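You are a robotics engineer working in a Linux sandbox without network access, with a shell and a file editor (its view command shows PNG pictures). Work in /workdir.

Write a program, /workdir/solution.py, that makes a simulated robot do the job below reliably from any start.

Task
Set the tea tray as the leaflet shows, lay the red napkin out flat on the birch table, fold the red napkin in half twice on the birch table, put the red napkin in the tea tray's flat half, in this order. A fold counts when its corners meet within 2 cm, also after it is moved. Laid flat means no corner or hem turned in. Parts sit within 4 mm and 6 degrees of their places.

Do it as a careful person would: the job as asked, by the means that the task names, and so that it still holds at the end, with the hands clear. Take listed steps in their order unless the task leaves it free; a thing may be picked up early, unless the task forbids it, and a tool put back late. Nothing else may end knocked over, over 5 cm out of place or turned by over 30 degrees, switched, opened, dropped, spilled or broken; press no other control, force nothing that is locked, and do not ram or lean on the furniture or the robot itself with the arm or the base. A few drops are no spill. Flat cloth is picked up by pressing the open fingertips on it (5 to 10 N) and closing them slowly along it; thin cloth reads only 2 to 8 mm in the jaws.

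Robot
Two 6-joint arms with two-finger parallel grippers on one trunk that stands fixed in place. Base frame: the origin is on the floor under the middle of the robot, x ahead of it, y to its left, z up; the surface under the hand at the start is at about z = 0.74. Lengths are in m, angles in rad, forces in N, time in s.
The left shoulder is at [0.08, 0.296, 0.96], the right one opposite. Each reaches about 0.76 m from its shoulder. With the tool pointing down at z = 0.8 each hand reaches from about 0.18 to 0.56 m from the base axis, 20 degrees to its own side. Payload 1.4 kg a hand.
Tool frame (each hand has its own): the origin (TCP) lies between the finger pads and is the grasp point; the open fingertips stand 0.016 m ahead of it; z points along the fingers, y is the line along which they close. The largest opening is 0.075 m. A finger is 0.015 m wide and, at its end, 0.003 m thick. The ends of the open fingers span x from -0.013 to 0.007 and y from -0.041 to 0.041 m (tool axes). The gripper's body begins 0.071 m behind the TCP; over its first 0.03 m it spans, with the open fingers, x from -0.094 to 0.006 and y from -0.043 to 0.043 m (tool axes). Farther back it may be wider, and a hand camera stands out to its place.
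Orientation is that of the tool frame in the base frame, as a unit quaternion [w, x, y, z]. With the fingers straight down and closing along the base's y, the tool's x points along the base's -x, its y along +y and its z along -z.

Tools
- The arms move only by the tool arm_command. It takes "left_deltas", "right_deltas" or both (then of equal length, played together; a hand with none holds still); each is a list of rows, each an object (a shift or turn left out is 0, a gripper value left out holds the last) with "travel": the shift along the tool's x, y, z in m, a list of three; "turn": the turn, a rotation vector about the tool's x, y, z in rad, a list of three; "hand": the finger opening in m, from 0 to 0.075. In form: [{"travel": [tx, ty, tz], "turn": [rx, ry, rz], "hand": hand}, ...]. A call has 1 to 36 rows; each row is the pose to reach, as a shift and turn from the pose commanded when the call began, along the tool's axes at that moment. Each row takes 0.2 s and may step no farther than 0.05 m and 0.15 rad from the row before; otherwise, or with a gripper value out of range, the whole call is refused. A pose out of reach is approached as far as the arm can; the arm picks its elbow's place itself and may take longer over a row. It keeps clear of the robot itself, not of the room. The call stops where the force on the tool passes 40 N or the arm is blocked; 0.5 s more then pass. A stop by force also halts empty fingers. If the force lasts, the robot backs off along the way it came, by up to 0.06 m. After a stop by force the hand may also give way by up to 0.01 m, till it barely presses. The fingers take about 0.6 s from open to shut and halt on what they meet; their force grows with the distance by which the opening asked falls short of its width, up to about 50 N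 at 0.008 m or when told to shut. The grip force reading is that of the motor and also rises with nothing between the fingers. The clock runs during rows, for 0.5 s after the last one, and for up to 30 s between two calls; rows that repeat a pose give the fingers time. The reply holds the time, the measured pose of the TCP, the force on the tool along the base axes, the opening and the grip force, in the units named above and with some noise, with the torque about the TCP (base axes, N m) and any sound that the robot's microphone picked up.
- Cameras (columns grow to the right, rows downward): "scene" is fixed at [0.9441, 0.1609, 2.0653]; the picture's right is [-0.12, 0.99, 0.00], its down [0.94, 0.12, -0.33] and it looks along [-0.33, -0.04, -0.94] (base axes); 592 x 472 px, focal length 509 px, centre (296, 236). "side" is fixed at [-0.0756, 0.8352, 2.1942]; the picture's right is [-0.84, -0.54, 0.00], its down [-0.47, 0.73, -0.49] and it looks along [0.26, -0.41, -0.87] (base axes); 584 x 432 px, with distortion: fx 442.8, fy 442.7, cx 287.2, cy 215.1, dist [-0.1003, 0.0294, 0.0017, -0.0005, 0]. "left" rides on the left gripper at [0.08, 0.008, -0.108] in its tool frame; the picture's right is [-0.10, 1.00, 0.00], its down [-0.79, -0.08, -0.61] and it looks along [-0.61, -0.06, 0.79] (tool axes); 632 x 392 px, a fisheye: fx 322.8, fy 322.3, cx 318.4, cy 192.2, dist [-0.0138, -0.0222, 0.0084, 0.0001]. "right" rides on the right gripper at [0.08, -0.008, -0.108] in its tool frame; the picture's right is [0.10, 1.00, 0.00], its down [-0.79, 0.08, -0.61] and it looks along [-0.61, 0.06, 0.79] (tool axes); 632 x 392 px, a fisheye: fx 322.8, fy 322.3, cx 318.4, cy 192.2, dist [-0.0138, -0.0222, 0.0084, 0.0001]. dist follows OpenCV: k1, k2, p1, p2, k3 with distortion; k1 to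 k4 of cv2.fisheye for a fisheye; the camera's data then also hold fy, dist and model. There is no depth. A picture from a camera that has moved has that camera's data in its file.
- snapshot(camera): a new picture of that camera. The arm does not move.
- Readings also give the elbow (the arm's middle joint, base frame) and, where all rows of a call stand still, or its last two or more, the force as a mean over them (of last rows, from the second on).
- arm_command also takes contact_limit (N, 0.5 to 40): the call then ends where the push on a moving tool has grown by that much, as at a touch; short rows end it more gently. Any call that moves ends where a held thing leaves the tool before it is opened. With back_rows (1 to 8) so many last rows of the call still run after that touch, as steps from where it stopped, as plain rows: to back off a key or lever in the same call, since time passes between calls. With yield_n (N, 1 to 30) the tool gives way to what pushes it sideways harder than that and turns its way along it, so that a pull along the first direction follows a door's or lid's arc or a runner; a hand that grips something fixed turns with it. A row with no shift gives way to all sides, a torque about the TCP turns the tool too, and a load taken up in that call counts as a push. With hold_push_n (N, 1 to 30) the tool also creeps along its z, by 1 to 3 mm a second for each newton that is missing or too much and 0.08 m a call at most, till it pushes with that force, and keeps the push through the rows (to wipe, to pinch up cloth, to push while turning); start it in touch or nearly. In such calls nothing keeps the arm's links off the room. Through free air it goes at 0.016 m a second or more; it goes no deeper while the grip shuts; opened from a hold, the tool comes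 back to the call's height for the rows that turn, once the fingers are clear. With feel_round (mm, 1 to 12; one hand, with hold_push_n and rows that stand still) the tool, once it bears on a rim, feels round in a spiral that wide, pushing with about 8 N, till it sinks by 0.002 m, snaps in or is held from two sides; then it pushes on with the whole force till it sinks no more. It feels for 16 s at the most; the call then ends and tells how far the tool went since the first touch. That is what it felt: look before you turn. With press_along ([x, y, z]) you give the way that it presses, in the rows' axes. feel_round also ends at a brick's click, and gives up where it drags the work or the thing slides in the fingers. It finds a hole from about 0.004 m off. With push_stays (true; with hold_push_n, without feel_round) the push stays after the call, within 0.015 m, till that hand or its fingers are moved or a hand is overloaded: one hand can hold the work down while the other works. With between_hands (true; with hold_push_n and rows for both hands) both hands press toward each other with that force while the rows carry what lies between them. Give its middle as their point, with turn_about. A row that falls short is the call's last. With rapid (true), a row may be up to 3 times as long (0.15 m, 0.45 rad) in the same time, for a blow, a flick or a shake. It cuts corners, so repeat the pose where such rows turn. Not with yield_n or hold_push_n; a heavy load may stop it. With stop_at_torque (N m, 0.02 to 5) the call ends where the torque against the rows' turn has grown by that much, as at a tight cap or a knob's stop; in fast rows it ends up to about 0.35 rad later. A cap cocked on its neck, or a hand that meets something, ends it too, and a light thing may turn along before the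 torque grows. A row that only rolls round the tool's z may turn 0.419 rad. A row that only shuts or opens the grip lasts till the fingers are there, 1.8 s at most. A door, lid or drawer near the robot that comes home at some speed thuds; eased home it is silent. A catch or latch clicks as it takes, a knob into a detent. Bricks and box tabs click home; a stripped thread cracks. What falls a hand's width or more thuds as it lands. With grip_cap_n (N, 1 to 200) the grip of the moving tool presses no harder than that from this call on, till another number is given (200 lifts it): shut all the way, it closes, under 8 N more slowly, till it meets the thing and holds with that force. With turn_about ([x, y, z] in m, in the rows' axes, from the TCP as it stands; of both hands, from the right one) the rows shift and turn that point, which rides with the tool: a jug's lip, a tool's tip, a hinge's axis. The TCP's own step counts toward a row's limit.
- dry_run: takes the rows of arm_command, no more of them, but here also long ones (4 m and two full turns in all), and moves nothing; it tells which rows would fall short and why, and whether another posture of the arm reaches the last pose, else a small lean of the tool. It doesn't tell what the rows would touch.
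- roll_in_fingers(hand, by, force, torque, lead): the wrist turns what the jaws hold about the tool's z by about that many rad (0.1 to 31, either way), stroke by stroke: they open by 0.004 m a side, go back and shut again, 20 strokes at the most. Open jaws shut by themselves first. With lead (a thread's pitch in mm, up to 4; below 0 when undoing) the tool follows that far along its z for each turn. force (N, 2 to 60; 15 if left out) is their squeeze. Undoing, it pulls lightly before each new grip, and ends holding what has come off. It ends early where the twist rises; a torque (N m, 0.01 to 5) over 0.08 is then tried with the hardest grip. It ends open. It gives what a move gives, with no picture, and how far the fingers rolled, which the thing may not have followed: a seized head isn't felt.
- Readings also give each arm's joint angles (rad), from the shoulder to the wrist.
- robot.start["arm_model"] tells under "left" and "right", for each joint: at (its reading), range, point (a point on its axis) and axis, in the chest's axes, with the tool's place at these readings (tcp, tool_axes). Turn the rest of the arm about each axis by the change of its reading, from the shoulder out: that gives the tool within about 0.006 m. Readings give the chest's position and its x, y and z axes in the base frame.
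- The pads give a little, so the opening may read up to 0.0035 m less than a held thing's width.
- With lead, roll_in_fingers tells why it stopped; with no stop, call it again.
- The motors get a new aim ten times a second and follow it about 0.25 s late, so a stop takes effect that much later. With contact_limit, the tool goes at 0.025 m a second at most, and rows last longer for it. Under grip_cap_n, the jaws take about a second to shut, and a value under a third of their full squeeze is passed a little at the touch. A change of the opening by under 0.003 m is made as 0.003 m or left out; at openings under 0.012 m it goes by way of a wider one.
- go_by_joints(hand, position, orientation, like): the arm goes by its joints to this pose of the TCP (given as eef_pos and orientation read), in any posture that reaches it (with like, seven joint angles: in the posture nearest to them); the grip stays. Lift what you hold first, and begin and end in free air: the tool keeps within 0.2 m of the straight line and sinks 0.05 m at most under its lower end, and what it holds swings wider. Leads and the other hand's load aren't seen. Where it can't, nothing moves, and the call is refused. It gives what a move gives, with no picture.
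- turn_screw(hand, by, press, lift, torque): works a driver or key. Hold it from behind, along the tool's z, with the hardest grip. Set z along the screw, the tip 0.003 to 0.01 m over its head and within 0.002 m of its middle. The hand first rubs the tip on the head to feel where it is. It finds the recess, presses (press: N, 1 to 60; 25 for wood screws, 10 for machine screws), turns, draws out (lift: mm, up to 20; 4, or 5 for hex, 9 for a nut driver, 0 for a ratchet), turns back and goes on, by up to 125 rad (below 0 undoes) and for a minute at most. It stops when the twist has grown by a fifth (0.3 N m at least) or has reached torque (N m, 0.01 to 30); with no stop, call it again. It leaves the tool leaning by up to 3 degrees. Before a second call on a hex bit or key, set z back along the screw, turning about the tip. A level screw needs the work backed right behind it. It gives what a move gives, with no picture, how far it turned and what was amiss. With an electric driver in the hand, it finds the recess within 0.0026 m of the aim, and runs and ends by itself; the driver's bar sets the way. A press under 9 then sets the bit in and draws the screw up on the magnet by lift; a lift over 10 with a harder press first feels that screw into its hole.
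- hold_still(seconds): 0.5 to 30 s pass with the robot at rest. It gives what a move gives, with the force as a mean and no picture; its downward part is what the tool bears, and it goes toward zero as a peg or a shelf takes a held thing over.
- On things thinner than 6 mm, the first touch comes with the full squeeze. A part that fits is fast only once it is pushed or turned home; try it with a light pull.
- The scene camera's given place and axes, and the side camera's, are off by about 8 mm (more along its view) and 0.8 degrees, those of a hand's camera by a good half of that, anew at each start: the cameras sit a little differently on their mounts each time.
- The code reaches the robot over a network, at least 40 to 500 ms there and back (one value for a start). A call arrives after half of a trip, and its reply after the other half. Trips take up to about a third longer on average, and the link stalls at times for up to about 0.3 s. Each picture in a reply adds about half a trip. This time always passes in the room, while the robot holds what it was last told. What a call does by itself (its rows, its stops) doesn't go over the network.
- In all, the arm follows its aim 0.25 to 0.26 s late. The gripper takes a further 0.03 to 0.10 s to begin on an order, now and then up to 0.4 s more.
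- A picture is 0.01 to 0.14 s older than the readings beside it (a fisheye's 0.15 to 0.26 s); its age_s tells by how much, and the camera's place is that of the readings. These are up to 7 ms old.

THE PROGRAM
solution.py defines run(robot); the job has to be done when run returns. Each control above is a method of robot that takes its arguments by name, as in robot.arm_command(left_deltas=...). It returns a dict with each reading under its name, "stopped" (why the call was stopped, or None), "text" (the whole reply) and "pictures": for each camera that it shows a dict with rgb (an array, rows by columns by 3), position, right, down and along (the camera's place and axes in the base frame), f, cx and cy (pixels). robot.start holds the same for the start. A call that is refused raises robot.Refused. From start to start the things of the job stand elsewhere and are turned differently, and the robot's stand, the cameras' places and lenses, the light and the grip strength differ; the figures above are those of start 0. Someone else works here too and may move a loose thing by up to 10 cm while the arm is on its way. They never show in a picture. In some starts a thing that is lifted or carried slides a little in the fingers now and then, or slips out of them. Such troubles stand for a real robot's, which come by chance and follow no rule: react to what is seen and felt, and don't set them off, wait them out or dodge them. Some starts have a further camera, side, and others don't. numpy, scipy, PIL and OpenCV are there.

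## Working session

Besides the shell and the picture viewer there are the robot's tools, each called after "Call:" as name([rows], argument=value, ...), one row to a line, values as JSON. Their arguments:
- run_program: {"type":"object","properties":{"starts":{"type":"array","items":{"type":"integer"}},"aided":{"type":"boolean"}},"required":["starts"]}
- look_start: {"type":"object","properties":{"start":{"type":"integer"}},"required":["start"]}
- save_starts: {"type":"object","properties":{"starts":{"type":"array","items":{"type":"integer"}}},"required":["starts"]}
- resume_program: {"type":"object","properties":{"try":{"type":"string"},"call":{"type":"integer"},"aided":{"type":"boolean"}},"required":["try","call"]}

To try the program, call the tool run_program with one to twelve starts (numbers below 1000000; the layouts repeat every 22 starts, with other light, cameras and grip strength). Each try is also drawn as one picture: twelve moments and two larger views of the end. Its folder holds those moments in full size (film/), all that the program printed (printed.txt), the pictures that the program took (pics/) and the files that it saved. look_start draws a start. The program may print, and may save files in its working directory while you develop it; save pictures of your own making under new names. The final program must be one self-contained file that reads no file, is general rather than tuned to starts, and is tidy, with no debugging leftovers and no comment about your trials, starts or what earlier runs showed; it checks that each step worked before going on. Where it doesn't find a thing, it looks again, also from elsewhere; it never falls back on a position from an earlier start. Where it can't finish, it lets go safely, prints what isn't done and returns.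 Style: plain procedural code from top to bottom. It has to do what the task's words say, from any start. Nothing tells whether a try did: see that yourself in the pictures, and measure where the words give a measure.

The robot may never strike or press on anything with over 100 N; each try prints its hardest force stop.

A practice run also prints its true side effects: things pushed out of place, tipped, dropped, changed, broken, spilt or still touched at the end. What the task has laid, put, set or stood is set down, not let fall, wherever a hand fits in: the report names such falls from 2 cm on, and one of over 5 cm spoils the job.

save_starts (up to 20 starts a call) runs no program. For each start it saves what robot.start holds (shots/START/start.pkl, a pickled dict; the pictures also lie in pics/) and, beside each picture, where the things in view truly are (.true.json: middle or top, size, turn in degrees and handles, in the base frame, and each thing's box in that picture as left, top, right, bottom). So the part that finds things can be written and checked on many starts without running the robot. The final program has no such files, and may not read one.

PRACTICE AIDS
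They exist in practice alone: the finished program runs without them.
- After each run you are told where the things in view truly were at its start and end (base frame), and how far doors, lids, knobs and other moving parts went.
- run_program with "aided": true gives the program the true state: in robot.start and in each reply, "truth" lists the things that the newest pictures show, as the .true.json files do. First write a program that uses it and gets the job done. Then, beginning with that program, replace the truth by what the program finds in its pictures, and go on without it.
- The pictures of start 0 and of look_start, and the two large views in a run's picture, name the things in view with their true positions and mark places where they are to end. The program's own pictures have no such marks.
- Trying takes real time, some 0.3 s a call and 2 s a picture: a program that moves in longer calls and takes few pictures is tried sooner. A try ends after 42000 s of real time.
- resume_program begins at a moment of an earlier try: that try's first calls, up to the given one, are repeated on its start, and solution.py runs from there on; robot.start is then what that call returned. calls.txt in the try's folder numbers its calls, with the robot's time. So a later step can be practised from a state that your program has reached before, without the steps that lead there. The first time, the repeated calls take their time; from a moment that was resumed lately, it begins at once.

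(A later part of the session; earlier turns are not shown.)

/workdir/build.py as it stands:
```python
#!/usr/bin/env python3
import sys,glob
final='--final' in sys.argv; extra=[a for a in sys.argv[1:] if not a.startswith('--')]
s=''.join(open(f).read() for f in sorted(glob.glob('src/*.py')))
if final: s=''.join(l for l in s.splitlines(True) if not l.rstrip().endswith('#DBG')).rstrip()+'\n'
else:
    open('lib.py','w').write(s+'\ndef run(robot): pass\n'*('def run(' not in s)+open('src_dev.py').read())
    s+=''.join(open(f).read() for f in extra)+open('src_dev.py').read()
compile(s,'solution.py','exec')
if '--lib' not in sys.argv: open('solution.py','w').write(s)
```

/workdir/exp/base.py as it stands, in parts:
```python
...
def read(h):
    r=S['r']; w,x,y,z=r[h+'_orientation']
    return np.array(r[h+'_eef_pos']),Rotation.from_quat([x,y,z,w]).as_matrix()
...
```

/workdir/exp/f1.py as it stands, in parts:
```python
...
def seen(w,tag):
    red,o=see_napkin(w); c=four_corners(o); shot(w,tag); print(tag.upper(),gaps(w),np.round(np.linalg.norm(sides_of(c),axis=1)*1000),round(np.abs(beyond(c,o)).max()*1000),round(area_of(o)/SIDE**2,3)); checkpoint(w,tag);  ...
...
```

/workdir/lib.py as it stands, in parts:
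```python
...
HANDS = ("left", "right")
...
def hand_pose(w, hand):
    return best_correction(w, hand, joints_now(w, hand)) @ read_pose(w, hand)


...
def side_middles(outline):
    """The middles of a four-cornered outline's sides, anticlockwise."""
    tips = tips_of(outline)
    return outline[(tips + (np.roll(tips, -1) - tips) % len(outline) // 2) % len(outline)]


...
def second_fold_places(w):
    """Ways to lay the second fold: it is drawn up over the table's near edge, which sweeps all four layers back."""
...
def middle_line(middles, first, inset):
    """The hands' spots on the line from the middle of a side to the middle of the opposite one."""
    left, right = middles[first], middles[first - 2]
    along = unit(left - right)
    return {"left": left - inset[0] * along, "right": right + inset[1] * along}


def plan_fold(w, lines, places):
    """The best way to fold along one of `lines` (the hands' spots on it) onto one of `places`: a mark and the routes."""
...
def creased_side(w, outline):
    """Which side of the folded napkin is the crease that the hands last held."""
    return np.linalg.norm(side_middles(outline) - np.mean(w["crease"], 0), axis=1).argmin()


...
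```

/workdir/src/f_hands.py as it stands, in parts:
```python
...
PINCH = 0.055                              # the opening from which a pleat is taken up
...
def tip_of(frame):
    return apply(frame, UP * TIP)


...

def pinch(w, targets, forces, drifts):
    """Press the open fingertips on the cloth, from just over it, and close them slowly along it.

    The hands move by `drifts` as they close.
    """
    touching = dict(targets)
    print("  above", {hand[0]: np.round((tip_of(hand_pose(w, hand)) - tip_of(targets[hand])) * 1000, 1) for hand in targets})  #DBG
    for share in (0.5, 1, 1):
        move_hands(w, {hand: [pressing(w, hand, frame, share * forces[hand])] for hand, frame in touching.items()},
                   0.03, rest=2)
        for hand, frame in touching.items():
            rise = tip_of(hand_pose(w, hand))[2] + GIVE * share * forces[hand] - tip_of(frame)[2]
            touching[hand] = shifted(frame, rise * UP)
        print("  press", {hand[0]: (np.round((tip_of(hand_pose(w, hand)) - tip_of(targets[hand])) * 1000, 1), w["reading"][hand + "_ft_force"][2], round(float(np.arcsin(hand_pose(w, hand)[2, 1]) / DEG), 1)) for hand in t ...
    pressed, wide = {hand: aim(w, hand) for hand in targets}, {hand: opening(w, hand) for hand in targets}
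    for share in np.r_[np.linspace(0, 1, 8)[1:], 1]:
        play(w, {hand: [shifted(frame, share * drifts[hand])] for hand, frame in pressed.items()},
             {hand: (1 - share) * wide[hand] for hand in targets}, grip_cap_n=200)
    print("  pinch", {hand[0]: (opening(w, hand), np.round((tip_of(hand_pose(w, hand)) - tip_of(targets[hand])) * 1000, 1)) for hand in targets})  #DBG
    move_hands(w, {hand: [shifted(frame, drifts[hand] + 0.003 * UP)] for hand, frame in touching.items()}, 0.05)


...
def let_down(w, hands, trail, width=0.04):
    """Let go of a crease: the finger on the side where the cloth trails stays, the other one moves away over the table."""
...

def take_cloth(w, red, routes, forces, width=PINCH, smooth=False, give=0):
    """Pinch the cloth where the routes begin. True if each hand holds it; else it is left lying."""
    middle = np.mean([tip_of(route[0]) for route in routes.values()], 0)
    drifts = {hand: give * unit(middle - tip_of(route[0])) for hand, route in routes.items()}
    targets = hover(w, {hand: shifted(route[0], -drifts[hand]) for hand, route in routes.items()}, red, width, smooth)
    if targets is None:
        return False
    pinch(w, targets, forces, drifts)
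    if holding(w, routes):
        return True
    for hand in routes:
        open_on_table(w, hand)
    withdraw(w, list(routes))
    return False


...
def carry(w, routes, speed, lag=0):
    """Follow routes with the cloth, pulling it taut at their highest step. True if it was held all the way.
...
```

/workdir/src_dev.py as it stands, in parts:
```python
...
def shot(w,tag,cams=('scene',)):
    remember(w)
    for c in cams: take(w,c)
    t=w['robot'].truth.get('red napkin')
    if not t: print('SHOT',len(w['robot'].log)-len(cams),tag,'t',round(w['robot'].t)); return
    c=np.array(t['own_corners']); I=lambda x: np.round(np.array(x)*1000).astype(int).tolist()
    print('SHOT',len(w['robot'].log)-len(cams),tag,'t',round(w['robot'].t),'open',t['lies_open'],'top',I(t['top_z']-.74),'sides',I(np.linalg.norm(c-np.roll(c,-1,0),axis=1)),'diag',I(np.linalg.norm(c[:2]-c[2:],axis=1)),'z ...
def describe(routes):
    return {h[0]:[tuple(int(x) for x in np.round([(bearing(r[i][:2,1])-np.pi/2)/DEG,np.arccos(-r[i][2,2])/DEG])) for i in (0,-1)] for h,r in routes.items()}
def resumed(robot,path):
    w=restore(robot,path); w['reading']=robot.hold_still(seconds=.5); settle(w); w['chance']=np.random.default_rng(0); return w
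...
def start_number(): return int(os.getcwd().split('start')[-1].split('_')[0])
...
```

View /workdir/v/a.png

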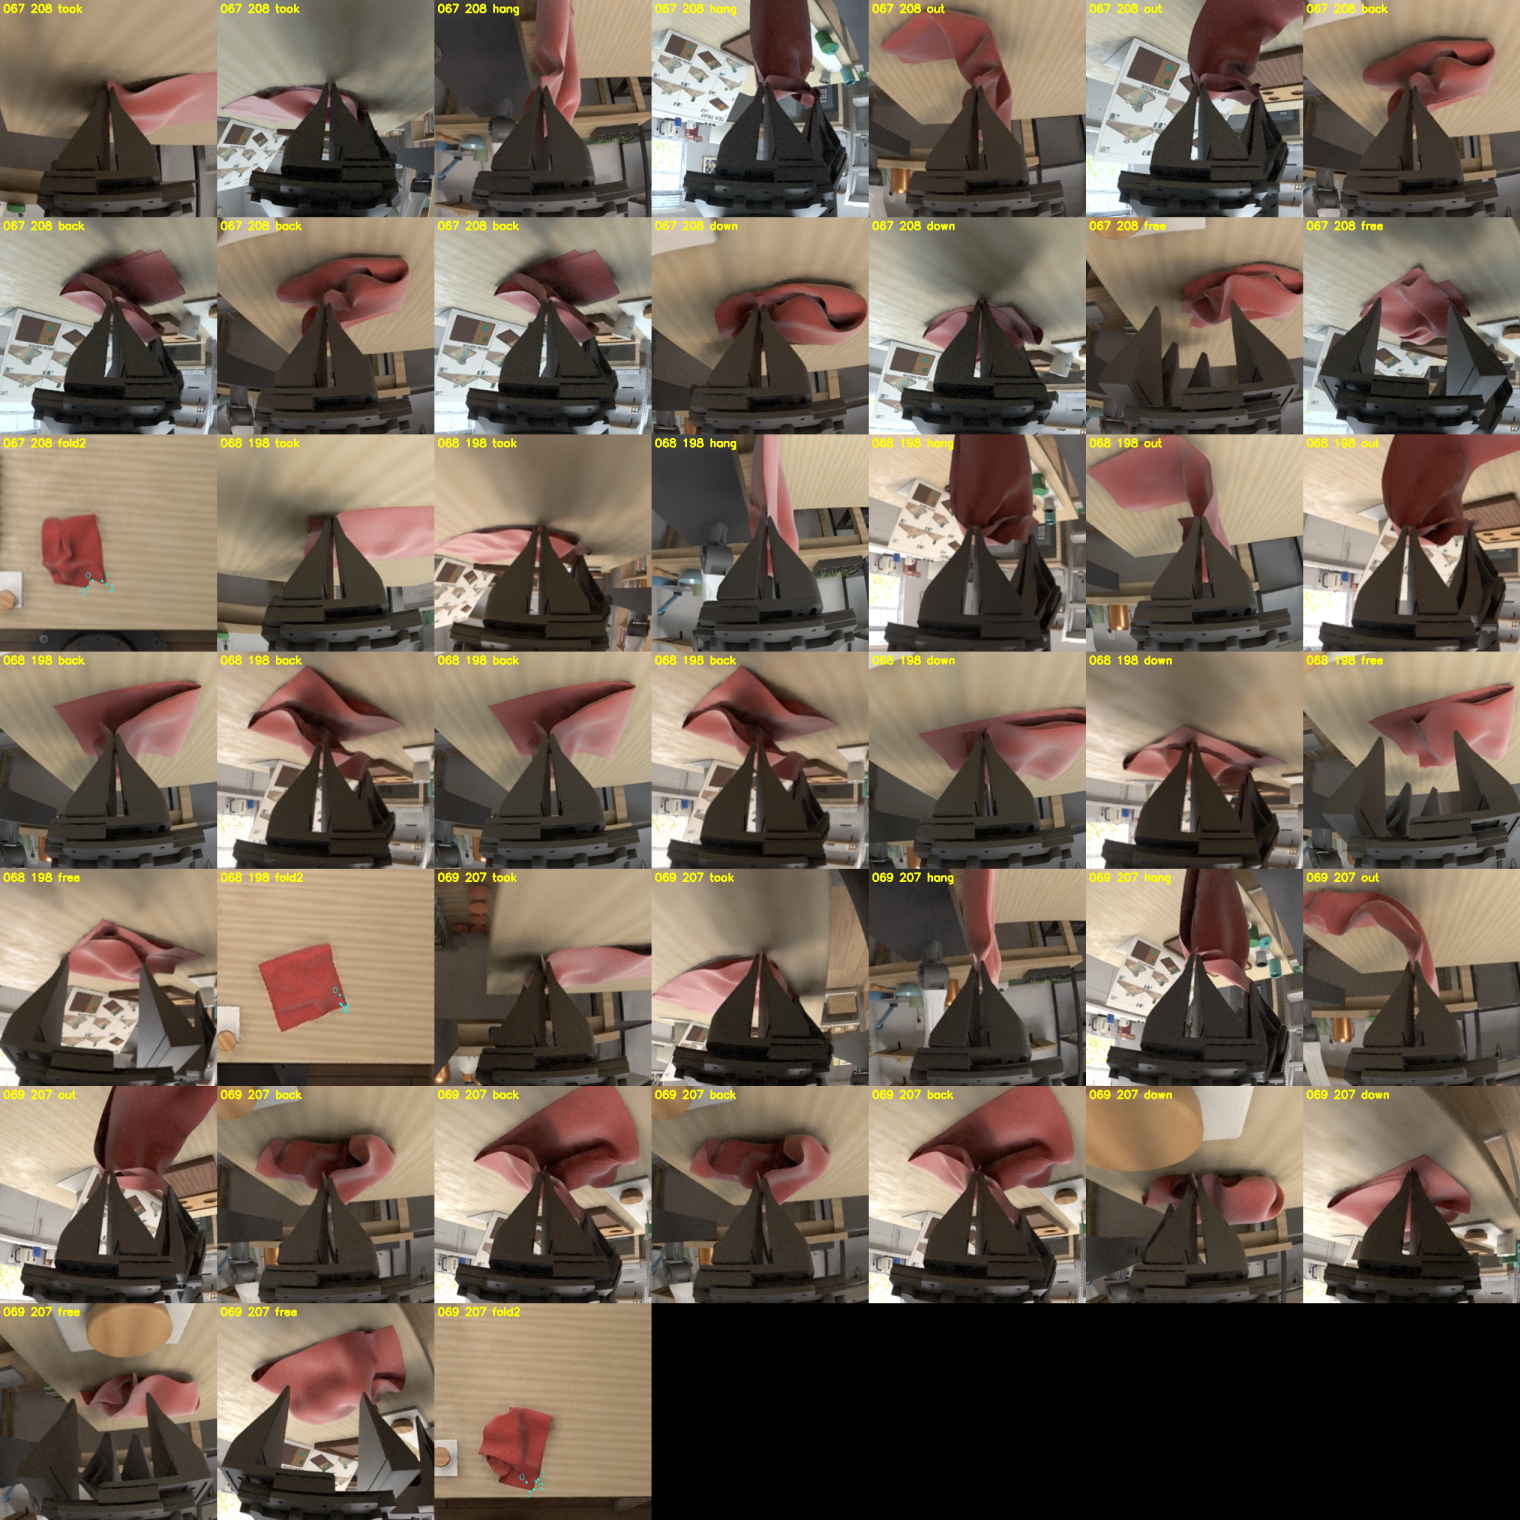

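```bash
cd /workdir
for r in 031 032 033 034 035 036 038 039 055 056 057 058 059 060; do d=$(ls -d runs/${r}_*|head -1); echo "== $d"; grep -E "^SHOT|FOLD|gaps" $d/dbg.txt | cut -c1-150 | tail -4; done; cat exp/m1.py
```

```text
== runs/031_start99
SHOT 25 up t 348 open 0.38 top 78 sides [217.  11. 216.   3.] diag [218. 215.] z [ 1. 11.  1.  1.] w 0.0024 0.003
SHOT 29 hang t 354 open 0.09 top 185 sides [47. 13. 26. 12.] diag [36. 39.] z [42. 39. 35. 35.] w 0.0024 0.003
SHOT 33 laid t 360 open 0.25 top 22 sides [40. 27. 11.  8.] diag [15. 37.] z [7. 0. 1. 1.] w 0.0024 0.0035
SHOT 42 fold2 t 374 open 0.27 top 16 sides [40. 28. 10.  6.] diag [14. 37.] z [6. 0. 1. 1.] w 0.0748 0.0745
== runs/032_start99
SHOT 26 up t 354 open 0.38 top 78 sides [214.  10. 213.   2.] diag [215. 212.] z [ 1. 11.  1.  1.] w 0.0024 0.003
SHOT 30 hang t 359 open 0.1 top 188 sides [63. 34. 26.  7.] diag [32. 58.] z [39. 45. 34. 37.] w 0.0024 0.0027
SHOT 34 laid t 366 open 0.25 top 25 sides [44. 30. 13.  3.] diag [15. 42.] z [4. 0. 1. 1.] w 0.0027 0.003
SHOT 43 fold2 t 379 open 0.26 top 18 sides [44. 29. 14.  3.] diag [15. 43.] z [4. 0. 1. 1.] w 0.0751 0.0751
== runs/033_start99
SHOT 26 up t 353 open 0.38 top 78 sides [222.  10. 224.   1.] diag [223. 223.] z [ 1. 11.  1.  1.] w 0.0024 0.0035
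SHOT 30 hang t 358 open 0.08 top 179 sides [42. 17. 18. 10.] diag [25. 36.] z [35. 31. 30. 27.] w 0.0027 0.0035
SHOT 34 laid t 364 open 0.25 top 27 sides [34. 27.  7. 12.] diag [12. 34.] z [5. 0. 1. 1.] w 0.003 0.0035
SHOT 43 fold2 t 378 open 0.26 top 20 sides [36. 29.  7. 11.] diag [11. 35.] z [5. 0. 1. 1.] w 0.0751 0.0745
== runs/034_start99
SHOT 25 up t 359 open 0.39 top 77 sides [201.  10. 224.  26.] diag [202. 223.] z [ 2. 11.  1.  1.] w 0.0027 0.0027
SHOT 29 hang t 364 open 0.09 top 185 sides [67. 26. 39. 31.] diag [58. 58.] z [59. 45. 33. 34.] w 0.0027 0.0027
SHOT 33 laid t 371 open 0.24 top 26 sides [37. 33. 14. 18.] diag [10. 46.] z [6. 0. 1. 1.] w 0.0027 0.0024
SHOT 42 fold2 t 385 open 0.26 top 31 sides [42. 35. 14. 10.] diag [ 8. 49.] z [4. 0. 1. 1.] w 0.0748 0.0748
== runs/035_start99
SHOT 26 up t 354 open 0.37 top 82 sides [214.  11. 212.   3.] diag [214. 211.] z [ 1. 11.  1.  1.] w 0.003 0.0078
SHOT 30 hang t 360 open 0.09 top 189 sides [25. 20. 13.  9.] diag [17. 22.] z [36. 39. 32. 29.] w 0.003 0.0078
SHOT 34 laid t 368 open 0.27 top 22 sides [11. 14. 13.  6.] diag [17. 13.] z [3. 1. 2. 1.] w 0.003 0.0081
SHOT 43 fold2 t 382 open 0.27 top 18 sides [11. 14. 13.  6.] diag [16. 13.] z [4. 1. 2. 1.] w 0.0751 0.0751
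== runs/036_start99
SHOT 25 up t 354 open 0.38 top 75 sides [226.  10. 231.   5.] diag [228. 230.] z [ 1. 11.  2.  1.] w 0.0024 0.0024
SHOT 29 hang t 360 open 0.1 top 176 sides [47. 16. 21. 35.] diag [42. 36.] z [41. 33. 25. 17.] w 0.0022 0.0024
SHOT 33 laid t 366 open 0.26 top 24 sides [45. 33. 13. 23.] diag [19. 45.] z [8. 1. 2. 1.] w 0.0024 0.003
SHOT 42 fold2 t 381 open 0.27 top 23 sides [43. 33. 13. 25.] diag [19. 44.] z [10.  1.  3.  2.] w 0.0751 0.0751
== runs/038_start99
SHOT 25 up t 350 open 0.38 top 80 sides [219.  10. 229.  10.] diag [222. 226.] z [ 2. 11.  2.  1.] w 0.0027 0.0024
SHOT 29 hang t 356 open 0.08 top 188 sides [44. 18. 23. 20.] diag [34. 39.] z [25. 35. 24. 14.] w 0.0027 0.0024
SHOT 33 laid t 362 open 0.24 top 27 sides [24. 10.  6. 29.] diag [23. 14.] z [ 1. 13.  3.  1.] w 0.003 0.0024
SHOT 42 fold2 t 377 open 0.25 top 33 sides [28.  9.  5. 29.] diag [26. 12.] z [ 1. 12.  3.  1.] w 0.0751 0.0748
== runs/039_start99
SHOT 25 up t 354 open 0.38 top 75 sides [219.  11. 217.   3.] diag [220. 216.] z [ 1. 11.  1.  1.] w 0.003 0.0032
SHOT 29 hang t 360 open 0.07 top 186 sides [32. 12. 15. 11.] diag [24. 24.] z [25. 28. 27. 20.] w 0.003 0.003
SHOT 33 laid t 367 open 0.24 top 24 sides [20.  9. 13.  8.] diag [19. 15.] z [ 1. 12.  3.  2.] w 0.003 0.0035
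SHOT 42 fold2 t 380 open 0.27 top 19 sides [21.  9. 12.  9.] diag [19. 15.] z [ 1. 12.  3.  2.] w 0.0751 0.0751
== runs/055_start207
SHOT 49 took t 331 open 0.42 top 47 sides [237, 34, 271, 2] diag [270, 237] z [2, 8, 1, 1] w [15, 28]
SHOT 53 hang t 338 open 0.1 top 197 sides [43, 42, 20, 21] diag [39, 42] z [44, 63, 37, 34] w [15, 28]
SHOT 64 fold2 t 361 open 0.25 top 42 sides [25, 37, 20, 20] diag [13, 31] z [1, 10, 1, 1] w [750, 747]
FOLD2 10:25 20:13 21:37 30:19 31:30 32:20 [136. 166. 147. 156.] 6 0.234
== runs/056_start198
SHOT 30 took t 374 open 0.46 top 21 sides [265, 15, 270, 11] diag [278, 257] z [2, 8, 1, 1] w [19, 70]
SHOT 33 hang t 381 open 0.12 top 191 sides [64, 138, 44, 101] diag [98, 143] z [34, 91, -12, 1] w [19, 19]
SHOT 43 fold2 t 401 open 0.3 top 33 sides [37, 143, 30, 99] diag [121, 120] z [1, 1, -15, -29] w [751, 751]
FOLD2 10:36 20:120 21:143 30:98 31:119 32:29 [217. 142. 139. 234.] 30 0.278
== runs/057_start208
SHOT 30 took t 354 open 0.45 top 24 sides [263, 7, 268, 2] diag [270, 261] z [1, 3, 1, 1] w [23, 23]
SHOT 33 hang t 361 open 0.1 top 194 sides [40, 97, 12, 84] diag [94, 91] z [29, 42, -11, -9] w [23, 23]
SHOT 44 fold2 t 385 open 0.3 top 34 sides [14, 95, 5, 88] diag [93, 90] z [1, 3, -17, -17] w [749, 749]
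FOLD2 10:13 20:93 21:94 30:88 31:90 32:5 [239. 149. 157. 195.] 50 0.294
== runs/058_start208
SHOT 30 took t 359 open 0.47 top 26 sides [266, 20, 296, 13] diag [285, 277] z [2, 2, 1, 1] w [23, 23]
SHOT 33 hang t 365 open 0.12 top 195 sides [40, 132, 10, 119] diag [120, 133] z [38, 57, -17, -17] w [23, 19]
SHOT 44 fold2 t 389 open 0.32 top 34 sides [15, 120, 5, 131] diag [130, 120] z [1, 2, -22, -26] w [745, 749]
FOLD2 10:15 20:130 21:119 30:131 31:120 32:5 [227. 142. 141. 216.] 27 0.304
== runs/059_start198
SHOT 30 took t 368 open 0.45 top 24 sides [237, 24, 276, 19] diag [260, 254] z [2, 8, 1, 1] w [22, 22]
SHOT 33 hang t 375 open 0.1 top 193 sides [52, 140, 43, 113] diag [119, 138] z [31, 73, -19, 1] w [22, 22]
SHOT 43 fold2 t 394 open 0.31 top 36 sides [50, 152, 18, 114] diag [115, 148] z [1, 7, -23, -36] w [747, 751]
FOLD2 10:49 20:114 21:151 30:114 31:147 32:18 [143. 136. 233. 215.] 27 0.289
== runs/060_start207
SHOT 11 took t 287 open 0.52 top 14 sides [310, 11, 314, 3] diag [318, 306] z [2, 8, 1, 1] w [546, 549]
SHOT 14 hang t 293 open 0.52 top 14 sides [310, 11, 314, 3] diag [318, 306] z [2, 8, 1, 1] w [546, 549]
SHOT 25 fold2 t 315 open 0.52 top 14 sides [310, 11, 314, 3] diag [318, 306] z [2, 8, 1, 1] w [750, 747]
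FOLD2 10:309 20:317 21:10 30:3 31:306 32:314 [149. 319. 160. 309.] 5 0.503
STATE={207:'054_start207',208:'054_start208',198:'054_start198',218:'054_start218',201:'054_start201'}
def finish(w,routes,lag=0):
    done=carry(w,routes,.1,lag)
    w["crease"]=[tip_of(hand_pose(w,hand))[:2] for hand in HANDS]
    let_down(w,HANDS,(tip_of(routes["left"][-2])-tip_of(routes["left"][-1]))[:2])
    seen(w,'fold2')
def ridge(w,red,o,inset,lift,force):
    line=middle_line(side_middles(o),creased_side(w,o),(.012,inset))
    mark,routes=plan_fold(w,[line],second_fold_places(w),20); print('  fold',round(mark,2),routes and describe(routes))
    T=hover(w,{h:r[0] for h,r in routes.items()},red,PINCH,True)
    move(w,'right',shifted(T['right'],.035*UP),speed=.05,grip=OPEN)
    pinch(w,{'left':T['left']},{'left':9})
    to=unit(T['right'][:3,3]-T['left'][:3,3]); up=lift*UP+to*lift**2/.3
    move(w,'left',shifted(T['left'],up),speed=.04,rest=2)
    shot(w,'ridge',HANDS)
    move(w,'right',shifted(T['right'],.011*UP),speed=.04); settle(w,['right'])
    pinch(w,{'right':T['right']},{'right':force})
    shot(w,'took',HANDS)
    move_hands(w,{h:[shifted(T[h],(lift+.005)*UP)] for h in HANDS},.04)
    finish(w,routes)
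def plain(w,red,o,inset,force):
    line=middle_line(side_middles(o),creased_side(w,o),(.012,inset))
    mark,routes=plan_fold(w,[line],second_fold_places(w),20); print('  fold',round(mark,2),routes and describe(routes))
    take_cloth(w,red,routes,{'left':9,'right':force},smooth=True); shot(w,'took',HANDS)
    finish(w,routes)
def run(robot):
    w=resumed(robot,'/workdir/runs/%s/w_fold1.pkl'%STATE[start_number()])
    red,o=seen(w,'fold1')
    f,*a=(plain,.012,18); print(f.__name__,a)
    f(w,red,o,*a)
```

```bash
cd /workdir && python3 - <<'E'
import re
s=open('src/f_hands.py').read()
s=s.replace('''def pinch(w, targets, forces, drifts):''','''def pinch(w, targets, forces, drifts, shut=0.0):''')
s=s.replace('''{hand: (1 - share) * wide[hand] for hand in targets}, grip_cap_n=200)''','''{hand: shut + (1 - share) * (wide[hand] - shut) for hand in targets}, grip_cap_n=200)''')
s=s.replace('''def take_cloth(w, red, routes, forces, width=PINCH, smooth=False, give=0):''','''def take_cloth(w, red, routes, forces, width=PINCH, smooth=False, give=0, shut=0.0):''')
s=s.replace('''    pinch(w, targets, forces, drifts)
''','''    pinch(w, targets, forces, drifts, shut)
''')
open('src/f_hands.py','w').write(s)
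E
cat > exp/m3.py <<'E'
STATE={207:'054_start207',208:'054_start208',198:'054_start198',218:'054_start218',201:'054_start201'}
def finish(w,routes,lag=0):
    done=carry(w,routes,.1,lag)
    w["crease"]=[tip_of(hand_pose(w,hand))[:2] for hand in HANDS]
    shot(w,'laid',HANDS)
    let_down(w,HANDS,(tip_of(routes["left"][-2])-tip_of(routes["left"][-1]))[:2])
    seen(w,'fold2')
def plain(w,red,o,inset,force,shut):
    line=middle_line(side_middles(o),creased_side(w,o),(.012,inset))
    mark,routes=plan_fold(w,[line],second_fold_places(w)); print('  fold',round(mark,2),routes and describe(routes))
    if not take_cloth(w,red,routes,{'left':9,'right':force},smooth=True,shut=shut): print('NOT TAKEN'); return
    shot(w,'took',HANDS); print('  grip',[w['reading'][h+'_grip_force'] for h in HANDS])
    finish(w,routes)
def run(robot):
    w=resumed(robot,'/workdir/runs/%s/w_fold1.pkl'%STATE[start_number()])
    red,o=seen(w,'fold1')
    f,*a=(plain,.008,14,.0055); print(f.__name__,a)
    f(w,red,o,*a)
E
./build.py exp/f1.py exp/m3.py; cat dg.sh src_dev.py
```

```text
#!/bin/bash
# dg.sh RUN... : short dbg
for r in "$@"; do for d in runs/${r}*; do echo "== ${d#runs/}"; grep -v "CHECKPOINT\|  look\|cloth shift\|  above\|  press\|SHOT.* fold\|^FOLD1" $d/dbg.txt | sed "s/array//g; s/  */ /g; s/[(')]//g" | cut -c1-170; done; done

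# ---- dev wrapper
import pickle, sys, os, traceback, time
np.set_printoptions(precision=4,suppress=True,linewidth=170)
class Logged:
    def __init__(s,robot): s.r=robot; s.start=robot.start; s.Refused=robot.Refused; s.log=[('start',{},dict(robot.start))]; s.truth={}; s.states={}; s.note(robot.start); s.t=0
    def note(s,r):
        for t in r.get('truth') or []: s.truth[t['name']]=t
        s.t=r.get('t',getattr(s,'t',0))
    def __getattr__(s,name):
        def call(**kw):
            r=getattr(s.r,name)(**kw); s.log.append((name,kw,r)); s.note(r)
            x=[l[:230] for l in r['text'].split('\n') if not l.startswith(('left_','right_','chest','t:','left joints allow','right joints allow','taken','stops so far','head pan'))]
            if x: print('  !!',len(s.log)-1,r.get('t'),x[0][:32]+' (contact)' if 'changed by as much as was asked' in x[0] else x)
            return r
        return call
def checkpoint(w,tag):
    pickle.dump({k:v for k,v in w.items() if k!='robot'},open(f'w_{tag}.pkl','wb')); print('CHECKPOINT',tag,'call',len(w['robot'].log)-1,'t',w['robot'].t)
def remember(w):
    if hasattr(w['robot'],'states'): w['robot'].states[len(w['robot'].log)]=pickle.dumps({k:v for k,v in w.items() if k not in('robot','reading')})
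def restore(robot,path):
    w=pickle.load(open(path,'rb')); w['robot']=robot; return w
def truth(w,name):
    t=getattr(w['robot'],'truth',{}).get(name)
    return t and ((t['centre'],t['tilt']) if name in PARTS else t)
def tcorners(w):
    T=w['robot'].truth; tb=T['birch table']['top']
    return apply(on_table(w['places']['table'])@inverse(on_table(np.r_[tb[:2],0])),T['red napkin']['own_corners'])
def shot(w,tag,cams=('scene',)):
    remember(w)
    for c in cams: take(w,c)
    t=w['robot'].truth.get('red napkin')
    if not t: print('SHOT',len(w['robot'].log)-len(cams),tag,'t',round(w['robot'].t)); return
    c=np.array(t['own_corners']); I=lambda x: np.round(np.array(x)*1000).astype(int).tolist()
    print('SHOT',len(w['robot'].log)-len(cams),tag,'t',round(w['robot'].t),'open',t['lies_open'],'top',I(t['top_z']-.74),'sides',I(np.linalg.norm(c-np.roll(c,-1,0),axis=1)),'diag',I(np.linalg.norm(c[:2]-c[2:],axis=1)),'z',I(c[:,2]-.74),'w',I([opening(w,'left')*10,opening(w,'right')*10]))
def describe(routes):
    return {h[0]:[tuple(int(x) for x in np.round([(bearing(r[i][:2,1])-np.pi/2)/DEG,np.arccos(-r[i][2,2])/DEG])) for i in (0,-1)] for h,r in routes.items()}
def resumed(robot,path):
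    w=restore(robot,path); w['reading']=robot.hold_still(seconds=.5); settle(w); w['chance']=np.random.default_rng(0); return w
def run_number(): return int(os.getcwd().split('/')[-1].split('_')[0])
def start_number(): return int(os.getcwd().split('start')[-1].split('_')[0])
_run=run
def run(robot):
    out=sys.stdout; sys.stdout=open('dbg.txt','w',buffering=1); robot=Logged(robot)
    try: _run(robot)
    except Exception: traceback.print_exc(file=sys.stdout); print('CRASH',traceback.format_exc()[-300:],file=out)
    finally:
        for e in robot.log:
            for p in (e[2].get('pictures') or {}).values():
                if isinstance(p.get('rgb'),np.ndarray): p['jpg']=None
        pickle.dump(robot.log,open('log.pkl','wb')); pickle.dump(robot.states,open('states.pkl','wb')); sys.stdout=out
```

Call:
resume_program(try="054_start208", call=170, aided=true)

```text
start 208: the program ran to its end; ended at 389 s after 45 calls; force stops 0; side effects: none; picture: runs/070_start208/film.png
truly, at the start (base frame, m): wooden tea tray middle [0.51, 0.38, 0.751], turned -90.0 degrees; tea cup middle [0.261, 0.623, 0.781], turned 161.0 degrees; mint tea tin middle [0.265, 0.33, 0.776], turned 120.0 degrees; sugar pot middle [0.368, 0.233, 0.767], turned -83.0 degrees; tea infuser middle [0.371, 0.626, 0.772], turned -72.0 degrees; cup lid middle [0.267, 0.42, 0.761], turned 122.0 degrees; sugar pot lid middle [0.294, 0.174, 0.757], turned -114.0 degrees; red napkin middle [0.37, -0.21, 0.757], its own corners [[0.397, -0.118, 0.757], [0.402, -0.218, 0.741], [0.412, -0.364, 0.741], [0.248, -0.178, 0.741]], 37% lying open; birch table top [0.63, 0.22, 0.74], turned -90.0 degrees; tea tray's flat half top [0.51, 0.304, 0.745], turned -90.0 degrees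; drying board middle [0.315, 0.39, 0.744], turned -90.0 degrees
truly, at the end (base frame, m): wooden tea tray middle [0.51, 0.38, 0.751], turned -90.0 degrees; tea cup middle [0.261, 0.623, 0.781], turned 161.0 degrees; mint tea tin middle [0.265, 0.33, 0.776], turned 120.0 degrees; sugar pot middle [0.368, 0.233, 0.767], turned -83.0 degrees; tea infuser middle [0.371, 0.626, 0.772], turned -72.0 degrees; cup lid middle [0.267, 0.42, 0.761], turned 122.0 degrees; sugar pot lid middle [0.294, 0.174, 0.757], turned -114.0 degrees; red napkin middle [0.466, -0.136, 0.746], its own corners [[0.616, -0.127, 0.742], [0.407, -0.265, 0.743], [0.375, -0.265, 0.741], [0.617, -0.121, 0.741]], 45% lying open; birch table top [0.63, 0.22, 0.74], turned -90.0 degrees; tea tray's flat half top [0.51, 0.304, 0.745], turned -90.0 degrees; moisture meter middle [0.25, -0.567, 0.91], turned 90.0 degrees; copper watering jug middle [0.038, -0.631, 0.962], turned -70.0 degrees; drying board middle [0.315, 0.39, 0.744], turned -90.0 degrees; seedling tray middle [0.52, -0.61, 0.934], turned 90.0 degrees; soaking bowl middle [-0.17, -0.58, 0.928], turned 90.0 degrees
```

Call:
resume_program(try="054_start198", call=145, aided=true)

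```text
start 198: the program ran to its end; ended at 396 s after 44 calls; force stops 0; side effects: none; picture: runs/071_start198/film.png
truly, at the start (base frame, m): wooden tea tray middle [0.516, 0.351, 0.751], turned -86.0 degrees; tea cup middle [0.338, 0.543, 0.784], turned 59.0 degrees; mint tea tin middle [0.294, 0.283, 0.778], turned -112.0 degrees; sugar pot middle [0.341, 0.213, 0.77], turned 107.0 degrees; tea infuser middle [0.315, 0.46, 0.775], turned -90.0 degrees; cup lid middle [0.315, 0.37, 0.763], turned -90.0 degrees; sugar pot lid middle [0.285, 0.121, 0.757], turned -139.0 degrees; red napkin middle [0.42, -0.223, 0.756], its own corners [[0.445, -0.117, 0.765], [0.452, -0.228, 0.741], [0.47, -0.364, 0.75], [0.321, -0.165, 0.741]], 35% lying open; birch table top [0.63, 0.17, 0.74], turned -90.0 degrees; tea tray's flat half top [0.522, 0.274, 0.745], turned -86.0 degrees; drying board middle [0.315, 0.34, 0.744], turned -90.0 degrees
truly, at the end (base frame, m): wooden tea tray middle [0.516, 0.351, 0.751], turned -86.0 degrees; tea cup middle [0.338, 0.543, 0.784], turned 59.0 degrees; mint tea tin middle [0.294, 0.283, 0.778], turned -112.0 degrees; sugar pot middle [0.341, 0.213, 0.77], turned 107.0 degrees; tea infuser middle [0.315, 0.46, 0.775], turned -90.0 degrees; cup lid middle [0.315, 0.37, 0.763], turned -90.0 degrees; sugar pot lid middle [0.285, 0.121, 0.757], turned -139.0 degrees; red napkin middle [0.478, -0.073, 0.743], its own corners [[0.633, -0.04, 0.742], [0.416, -0.209, 0.748], [0.403, -0.217, 0.741], [0.633, -0.044, 0.741]], 47% lying open; birch table top [0.63, 0.17, 0.74], turned -90.0 degrees; tea tray's flat half top [0.522, 0.274, 0.745], turned -86.0 degrees; moisture meter middle [0.25, -0.617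, 0.91], turned 90.0 degrees; copper watering jug middle [0.038, -0.681, 0.962], turned -70.0 degrees; drying board middle [0.315, 0.34, 0.744], turned -90.0 degrees; seedling tray middle [0.52, -0.66, 0.934], turned 90.0 degrees; soaking bowl middle [-0.17, -0.63, 0.928], turned 90.0 degrees
```

Call:
resume_program(try="054_start207", call=155, aided=true)

```text
start 207: the program ran to its end; ended at 343 s after 46 calls; force stops 0; side effects: none; picture: runs/072_start207/film.png
truly, at the start (base frame, m): wooden tea tray middle [0.502, 0.376, 0.751], turned -91.0 degrees; tea cup middle [0.284, 0.558, 0.784], turned 169.0 degrees; mint tea tin middle [0.285, 0.292, 0.778], turned 147.0 degrees; sugar pot middle [0.276, 0.215, 0.77], turned 24.0 degrees; tea infuser middle [0.315, 0.46, 0.775], turned -90.0 degrees; cup lid middle [0.266, 0.382, 0.761], turned -172.0 degrees; sugar pot lid middle [0.315, 0.127, 0.757], turned -90.0 degrees; red napkin middle [0.469, -0.253, 0.758], its own corners [[0.477, -0.165, 0.764], [0.503, -0.249, 0.741], [0.531, -0.391, 0.741], [0.34, -0.208, 0.741]], 36% lying open; birch table top [0.63, 0.17, 0.74], turned -90.0 degrees; tea tray's flat half top [0.501, 0.3, 0.745], turned -91.0 degrees; drying board middle [0.315, 0.34, 0.744], turned -90.0 degrees
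truly, at the end (base frame, m): wooden tea tray middle [0.502, 0.376, 0.751], turned -91.0 degrees; tea cup middle [0.284, 0.558, 0.784], turned 169.0 degrees; mint tea tin middle [0.285, 0.292, 0.778], turned 147.0 degrees; sugar pot middle [0.276, 0.215, 0.77], turned 24.0 degrees; tea infuser middle [0.315, 0.46, 0.775], turned -90.0 degrees; cup lid middle [0.266, 0.382, 0.761], turned -172.0 degrees; sugar pot lid middle [0.315, 0.127, 0.757], turned -90.0 degrees; red napkin middle [0.402, -0.192, 0.744], its own corners [[0.545, -0.219, 0.741], [0.355, -0.322, 0.746], [0.297, -0.317, 0.741], [0.56, -0.194, 0.742]], 48% lying open; birch table top [0.63, 0.17, 0.74], turned -90.0 degrees; tea tray's flat half top [0.501, 0.3, 0.745], turned -91.0 degrees; moisture meter middle [0.25, -0.617, 0.91], turned 90.0 degrees; copper watering jug middle [0.038, -0.681, 0.962], turned -70.0 degrees; drying board middle [0.315, 0.34, 0.744], turned -90.0 degrees; seedling tray middle [0.52, -0.66, 0.934], turned 90.0 degrees; soaking bowl middle [-0.17, -0.63, 0.928], turned 90.0 degrees
```

```bash
cd /workdir && ./dg.sh 070 071 072; python3 t55.py 070,071,072 took,hang,laid,fold2 7 .6
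```

```text
== 070_start208
plain [0.008, 14, 0.0055]
 fold 0.74 {l: [-58, 40, -90, 41], r: [-238, 20, 90, 41]}
 !! 24 353.2 [stopped in row 1 right hand: the held thing left the tool; the commanded pose is now the measured one]
 pinch {l: 0.0049, [ 3.3, -3.2, -2.4], r: 0.0068, [-0.6, 1.1, -3. ]}
 !! 28 358.2 [stopped in row 4 right hand: the held thing left the tool; the commanded pose is now the measured one]
SHOT 29 took t 358 open 0.45 top 27 sides [267, 7, 271, 2] diag [274, 265] z [1, 2, 1, 1] w [46, 49]
 grip [0.1, 1.5]
SHOT 32 hang t 364 open 0.45 top 43 sides [248, 32, 280, 7] diag [276, 253] z [2, 2, 1, 1] w [46, 46]
SHOT 35 laid t 370 open 0.45 top 43 sides [248, 32, 280, 7] diag [276, 253] z [2, 2, 1, 1] w [46, 46]
 !! 39 374.0 [left hand out of reach, approached as far as the arm can: row 5 row 5: joint 4 at its end 1 is at the shoulder; short by 0.011 m and 0.0 rad]
FOLD2 10:250 20:277 21:32 30:6 31:254 32:281 [152. 284. 155. 259.] 14 0.427
== 071_start198
plain [0.008, 14, 0.0055]
 fold 0.8 {l: [-53, 30, -90, 41], r: [-233, 30, 90, 41]}
 !! 23 360.7 [stopped in row 1 right hand: the held thing left the tool; the commanded pose is now the measured one]
 !! 26 364.9 [stopped in row 1 right hand: the held thing left the tool; the commanded pose is now the measured one]
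 pinch {l: 0.0048, [ 4. , -3.7, 0.4], r: 0.0048, [-1.5, 2.3, -3.3]}
SHOT 29 took t 367 open 0.45 top 23 sides [267, 17, 280, 4] diag [282, 265] z [2, 8, 1, 1] w [48, 44]
 grip [0.8, 1.8]
SHOT 32 hang t 374 open 0.46 top 28 sides [273, 17, 286, 4] diag [288, 271] z [2, 8, 1, 1] w [48, 41]
SHOT 35 laid t 380 open 0.46 top 28 sides [274, 16, 286, 4] diag [288, 272] z [2, 8, 1, 1] w [48, 41]
FOLD2 10:275 20:290 21:16 30:4 31:272 32:287 [155. 290. 155. 272.] 9 0.449
== 072_start207
plain [0.008, 14, 0.0055]
 fold 0.73 {l: [-65, 40, -90, 41], r: [-245, 20, 90, 41]}
 !! 24 307.0 [stopped in row 1 right hand: the held thing left the tool; the commanded pose is now the measured one]
 !! 26 309.5 [stopped in row 1 right hand: the held thing left the tool; the commanded pose is now the measured one]
 pinch {l: 0.0056, [ 1.5, -5.5, 2. ], r: 0.0056, [-1.7, 1.9, -0.4]}
 !! 29 313.7 [stopped in row 4 right hand: the held thing left the tool; the commanded pose is now the measured one]
SHOT 30 took t 314 open 0.47 top 21 sides [264, 12, 273, 2] diag [275, 263] z [1, 7, 1, 1] w [56, 50]
 grip [0.0, 0.7]
SHOT 33 hang t 320 open 0.48 top 36 sides [216, 58, 290, 29] diag [267, 242] z [1, 6, 1, 2] w [56, 47]
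SHOT 36 laid t 324 open 0.48 top 36 sides [216, 58, 290, 29] diag [267, 242] z [1, 6, 1, 2] w [56, 47]
 !! 40 328.7 [right hand out of reach, approached as far as the arm can: row 5 row 5: joint 4 at its end 1 is at the shoulder; short by 0.009 m and 0.0 rad]
FOLD2 10:216 20:266 21:58 30:29 31:241 32:290 [144. 292. 161. 308.] 22 0.466
```

```bash
cd /workdir
cp src_bak10/f_hands.py /tmp/f10.py; python3 - <<'E'
s=open('/workdir/src/f_hands.py').read()
s=s.replace('''def pinch(w, targets, forces, drifts, shut=0.0):''','''def pinch(w, targets, forces, drifts):''')
s=s.replace('''{hand: shut + (1 - share) * (wide[hand] - shut) for hand in targets}, grip_cap_n=200)''','''{hand: (1 - share) * wide[hand] for hand in targets}, grip_cap_n=200)''')
s=s.replace(''', give=0, shut=0.0):''',''', give=0):''').replace('''pinch(w, targets, forces, drifts, shut)''','''pinch(w, targets, forces, drifts)''')
open('/workdir/src/f_hands.py','w').write(s)
E
grep -n "PLATE\|TRAVEL_Z\|^BOARD\|^TRAY\|^TABLE\|^HAND_POINTS" src/*.py | head -30; sed -n '/^def plate_clearance/,/^$/p;/^def clearance/,/^$/p;/^def high_route/,/^$/p;/^def park/,/^$/p;/^def look/,/^$/p' src/*.py; cat t59.py dv.py
```

```text
src/a_base.py:14:TABLE_Z = 0.74
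src/c_room.py:4:TABLE = np.array([0.4, 0.6])             # half sizes
src/c_room.py:5:BOARD = np.array([0.039, 0.2495])
src/c_room.py:6:TRAY = np.array([0.1094, 0.1854])
src/c_room.py:7:BOARD_TOP = 0.008
src/c_room.py:8:TRAY_FLOOR, TRAY_INSERT, TRAY_RIM = 0.005, 0.0143, 0.021
src/c_room.py:9:TRAY_INSIDE = np.array([0.104, 0.1798])
src/d_parts.py:313:PLATE = (0.178, 0.8, 0.895)                # the robot's own plate: front, underside, top
src/d_parts.py:314:TRAVEL_Z = 0.89
src/d_parts.py:328:HAND_POINTS = np.vstack([box_corners((0.102,), (-0.023, 0.023), (-0.104, -0.132)), (0.05, 0, -0.12),
src/d_parts.py:348:    return np.max([x - PLATE[0], PLATE[1] - z, z - PLATE[2]], 0).min(-1) - 0.005
src/d_parts.py:431:def high_route(w, hand, target, level=TRAVEL_Z):
src/f_hands.py:167:def go_high(w, targets, width, level=TRAVEL_Z):
src/h_fold.py:37:        behind = min(0.045 + SIDE / 4 * np.sin(across), table_spot(w, 0, aside - 0.24)[0] - PLATE[0] - 0.022)
def park(w, hands=HANDS):
    """Take hands up and out to their own sides."""
    rests = {hand: pose((0.22, side * 0.46, 1.0), tool(side * 45 * DEG, 0)) for hand, side in zip(HANDS, (1, -1))}
    return go_high(w, {hand: rests[hand] for hand in hands}, OPEN, 0.92)

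def look(w, hand, *marks):
    """A picture of a hand's camera; the furniture in it corrects the hand's pose and the tray's place."""
    remember(w)  #DBG
    view = take(w, hand)
    starts = [np.eye(4), inverse(view["pose"]) @ w["local"][hand] @ view["pose"]]
    x, found = max((fit_room(w, view, start, list(marks)) for start in starts), key=lambda result: agreement(result[1])[1])
    if found[0][0].sum() > 80 and agreement(found[:1])[0] < 0.4:
        place, share = search_tray(view, w["places"]["tray"])
        print("  tray moved?", place, w["places"]["tray"], share)  #DBG
        if share > 0.5:
            move_tray(w, place)
            x, found = fit_room(w, view, starts[0], list(marks))
    print("  look", len(w["robot"].log) - 1, np.round([agreement([one]) for one in found], 2).ravel(), np.round(x * 1000, 1))  #DBG
    if agreement(found)[0] > 0.35:
        w["local"][hand] = view["pose"] @ small_motion(x[:6]) @ inverse(view["pose"])
        move_tray(w, w["places"]["tray"] + x[6:9])
        w["parts"].update({name: shifted(w["parts"][name], np.r_[x[9:], 0]) for name in w["set"][-1:]})
    return dict(view, pose=w["local"][hand] @ view["pose"])

def clearance(w, points, but=()):
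    """How far a set of points, or each of many sets, keeps from the table and from what stands on it."""
    tray, board = (apply(inverse(on_table(w["places"][name])), points) for name in ("tray", "board"))
    gaps = [tray[..., 2],
            np.maximum(np.max(np.abs(board[..., :2]) - BOARD, -1), board[..., 2] - BOARD_TOP),
            np.maximum(np.max(np.abs(tray[..., :2]) - TRAY, -1), tray[..., 2] - TRAY_RIM)]
    for name, frame in w["parts"].items():
        if name not in but:
            x, y, z = np.moveaxis(apply(inverse(frame), points), -1, 0)
            gaps.append(np.maximum(np.hypot(x, y) - widest(name)[0], z - height(name)))
    return np.min(gaps, (0, -1))

def plate_clearance(points):
    x, _, z = np.moveaxis(points, -1, 0)
    return np.max([x - PLATE[0], PLATE[1] - z, z - PLATE[2]], 0).min(-1) - 0.005

def high_route(w, hand, target, level=TRAVEL_Z):
    """Poses that lead up over all that stands on the table, across by the joints, and down to a pose."""
    arm, corners = w["arms"][hand], [shifted(end, UP * max(0, level - end[2, 3])) for end in (aim(w, hand), target)]
    for index, corner in enumerate(corners):
        drawn_back = [corner @ pose((0, 0, -back)) for back in np.arange(0, 0.1, 0.01)]
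        corners[index] = max(drawn_back, key=lambda end: min(0.05, joint_room(w, hand, end)))
    first, last = (np.clip(solve_joints(arm, as_read(w, hand, end)), *(arm["range"] + (0.08, -0.08)).T) for end in corners)
    across = [best_correction(w, hand, q) @ forward(arm, q)[0] for q in np.linspace(first, last, 7)]
    return [shifted(step, UP * max(0, level - 0.02 - step[2, 3])) for step in across] + [target]

from dv import *
import dv,time
exec(open('exp/m2.py').read().split('def run(')[0])
for run,c in [('054_start198',145),('054_start201',146),('054_start207',155),('054_start208',170),('054_start218',186),('049_start176',449),('049_start179',458),('049_start182',499),('049_start185',679)]:
    w=state(run,c); v=view_at(w,dv._L[run][0],c); red=red_map(w,v); o=napkin_outline(w,red); t=time.time()
    (m,r),tips=plan_z(w,o); print(run,np.round(w['places']['table'][:2],2),round(m,2),r and describe(r),r and np.round(tip_of(r['left'][-1])[:2],2),round(time.time()-t,1)); dv._L.clear()
import pickle,cv2,numpy as np,glob,json
from lib import *
from tl import sheet
np.set_printoptions(precision=4,suppress=True,linewidth=170)
def load(run): return pickle.load(open(glob.glob(f'runs/{run}/log.pkl')[0],'rb'))
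def world(run,tag):
    return pickle.load(open(f'runs/{run}/w_{tag}.pkl','rb'))
class One:
    def __init__(s,r): s.r=r; s.log=[]
    def snapshot(s,camera): return s.r
def view_at(w,log,i):
    j=max(k for k in range(i) if 'left_eef_pos' in log[k][2])
    w['reading']=log[j][2]; w['robot']=One(log[i][2])
    v=take(w,log[i][1]['camera']); v['call']=i; v['truth']={t['name']:t for t in log[i][2].get('truth') or []}
    return v
def views(w,log,names=None):
    return [view_at(w,log,i) for i,e in enumerate(log) if e[0]=='snapshot' and (names is None or e[1]['camera'] in names)]
def draw(view,outline,good=None,scale=2,camera=None,im=None,color=None):
    if im is None: im=cv2.resize(np.clip(view['rgb'],0,255).astype(np.uint8),None,fx=scale,fy=scale,interpolation=cv2.INTER_CUBIC)
    px=project(view,outline[:,:3],camera)
    for k,p in enumerate(px):
        if abs(p).max()<3000:
            c=color or ((0,255,0) if good is None or good[k] else (255,0,255))
            cv2.circle(im,tuple(np.round(((p+.5)*scale-.5)*16).astype(int)),16,c,-1,cv2.LINE_AA,4)
    return im
def alltruth(log):
    T={}
    for e in log:
        for t in e[2].get('truth') or []: T.setdefault(t['name'],t)
    return T
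import io,contextlib
def quiet(f,*a,**k):
    o=io.StringIO()
    with contextlib.redirect_stdout(o): r=f(*a,**k)
    return r,o.getvalue()
_L={}
def state(run,c):
    if run not in _L: _L[run]=load(run),pickle.load(open(f'runs/{run}/states.pkl','rb'))
    log,S=_L[run]; w=pickle.loads(S[c]); j=max(k for k in range(c) if 'left_eef_pos' in log[k][2]); w['reading']=log[j][2]; w['robot']=One(log[c][2])
    w['robot'].truth={t['name']:t for t in log[c][2].get('truth') or []}
    return w
def calls(run):
    if run not in _L: _L[run]=load(run),pickle.load(open(f'runs/{run}/states.pkl','rb'))
    return sorted(_L[run][1])
def overlay(w,v,name,frame=None,size=200,scale=2):
    f=w['parts'][name] if frame is None else frame
    o=part_outline(name,f,v['pose'][:3,3]); o=o[~hidden(o[:,:3],v['pose'][:3,3],drums_of({name:f}))]
    vv=dict(v,rgb=255*(v['rgb']/255)**.7); im=draw(vv,o,scale=scale,color=(255,0,255))
    c=project(v,apply(f,UP*height(name)/2))
    return cv2.getRectSubPix(im,(int(size*scale),int(size*scale)),tuple(float(a) for a in c*scale))
```

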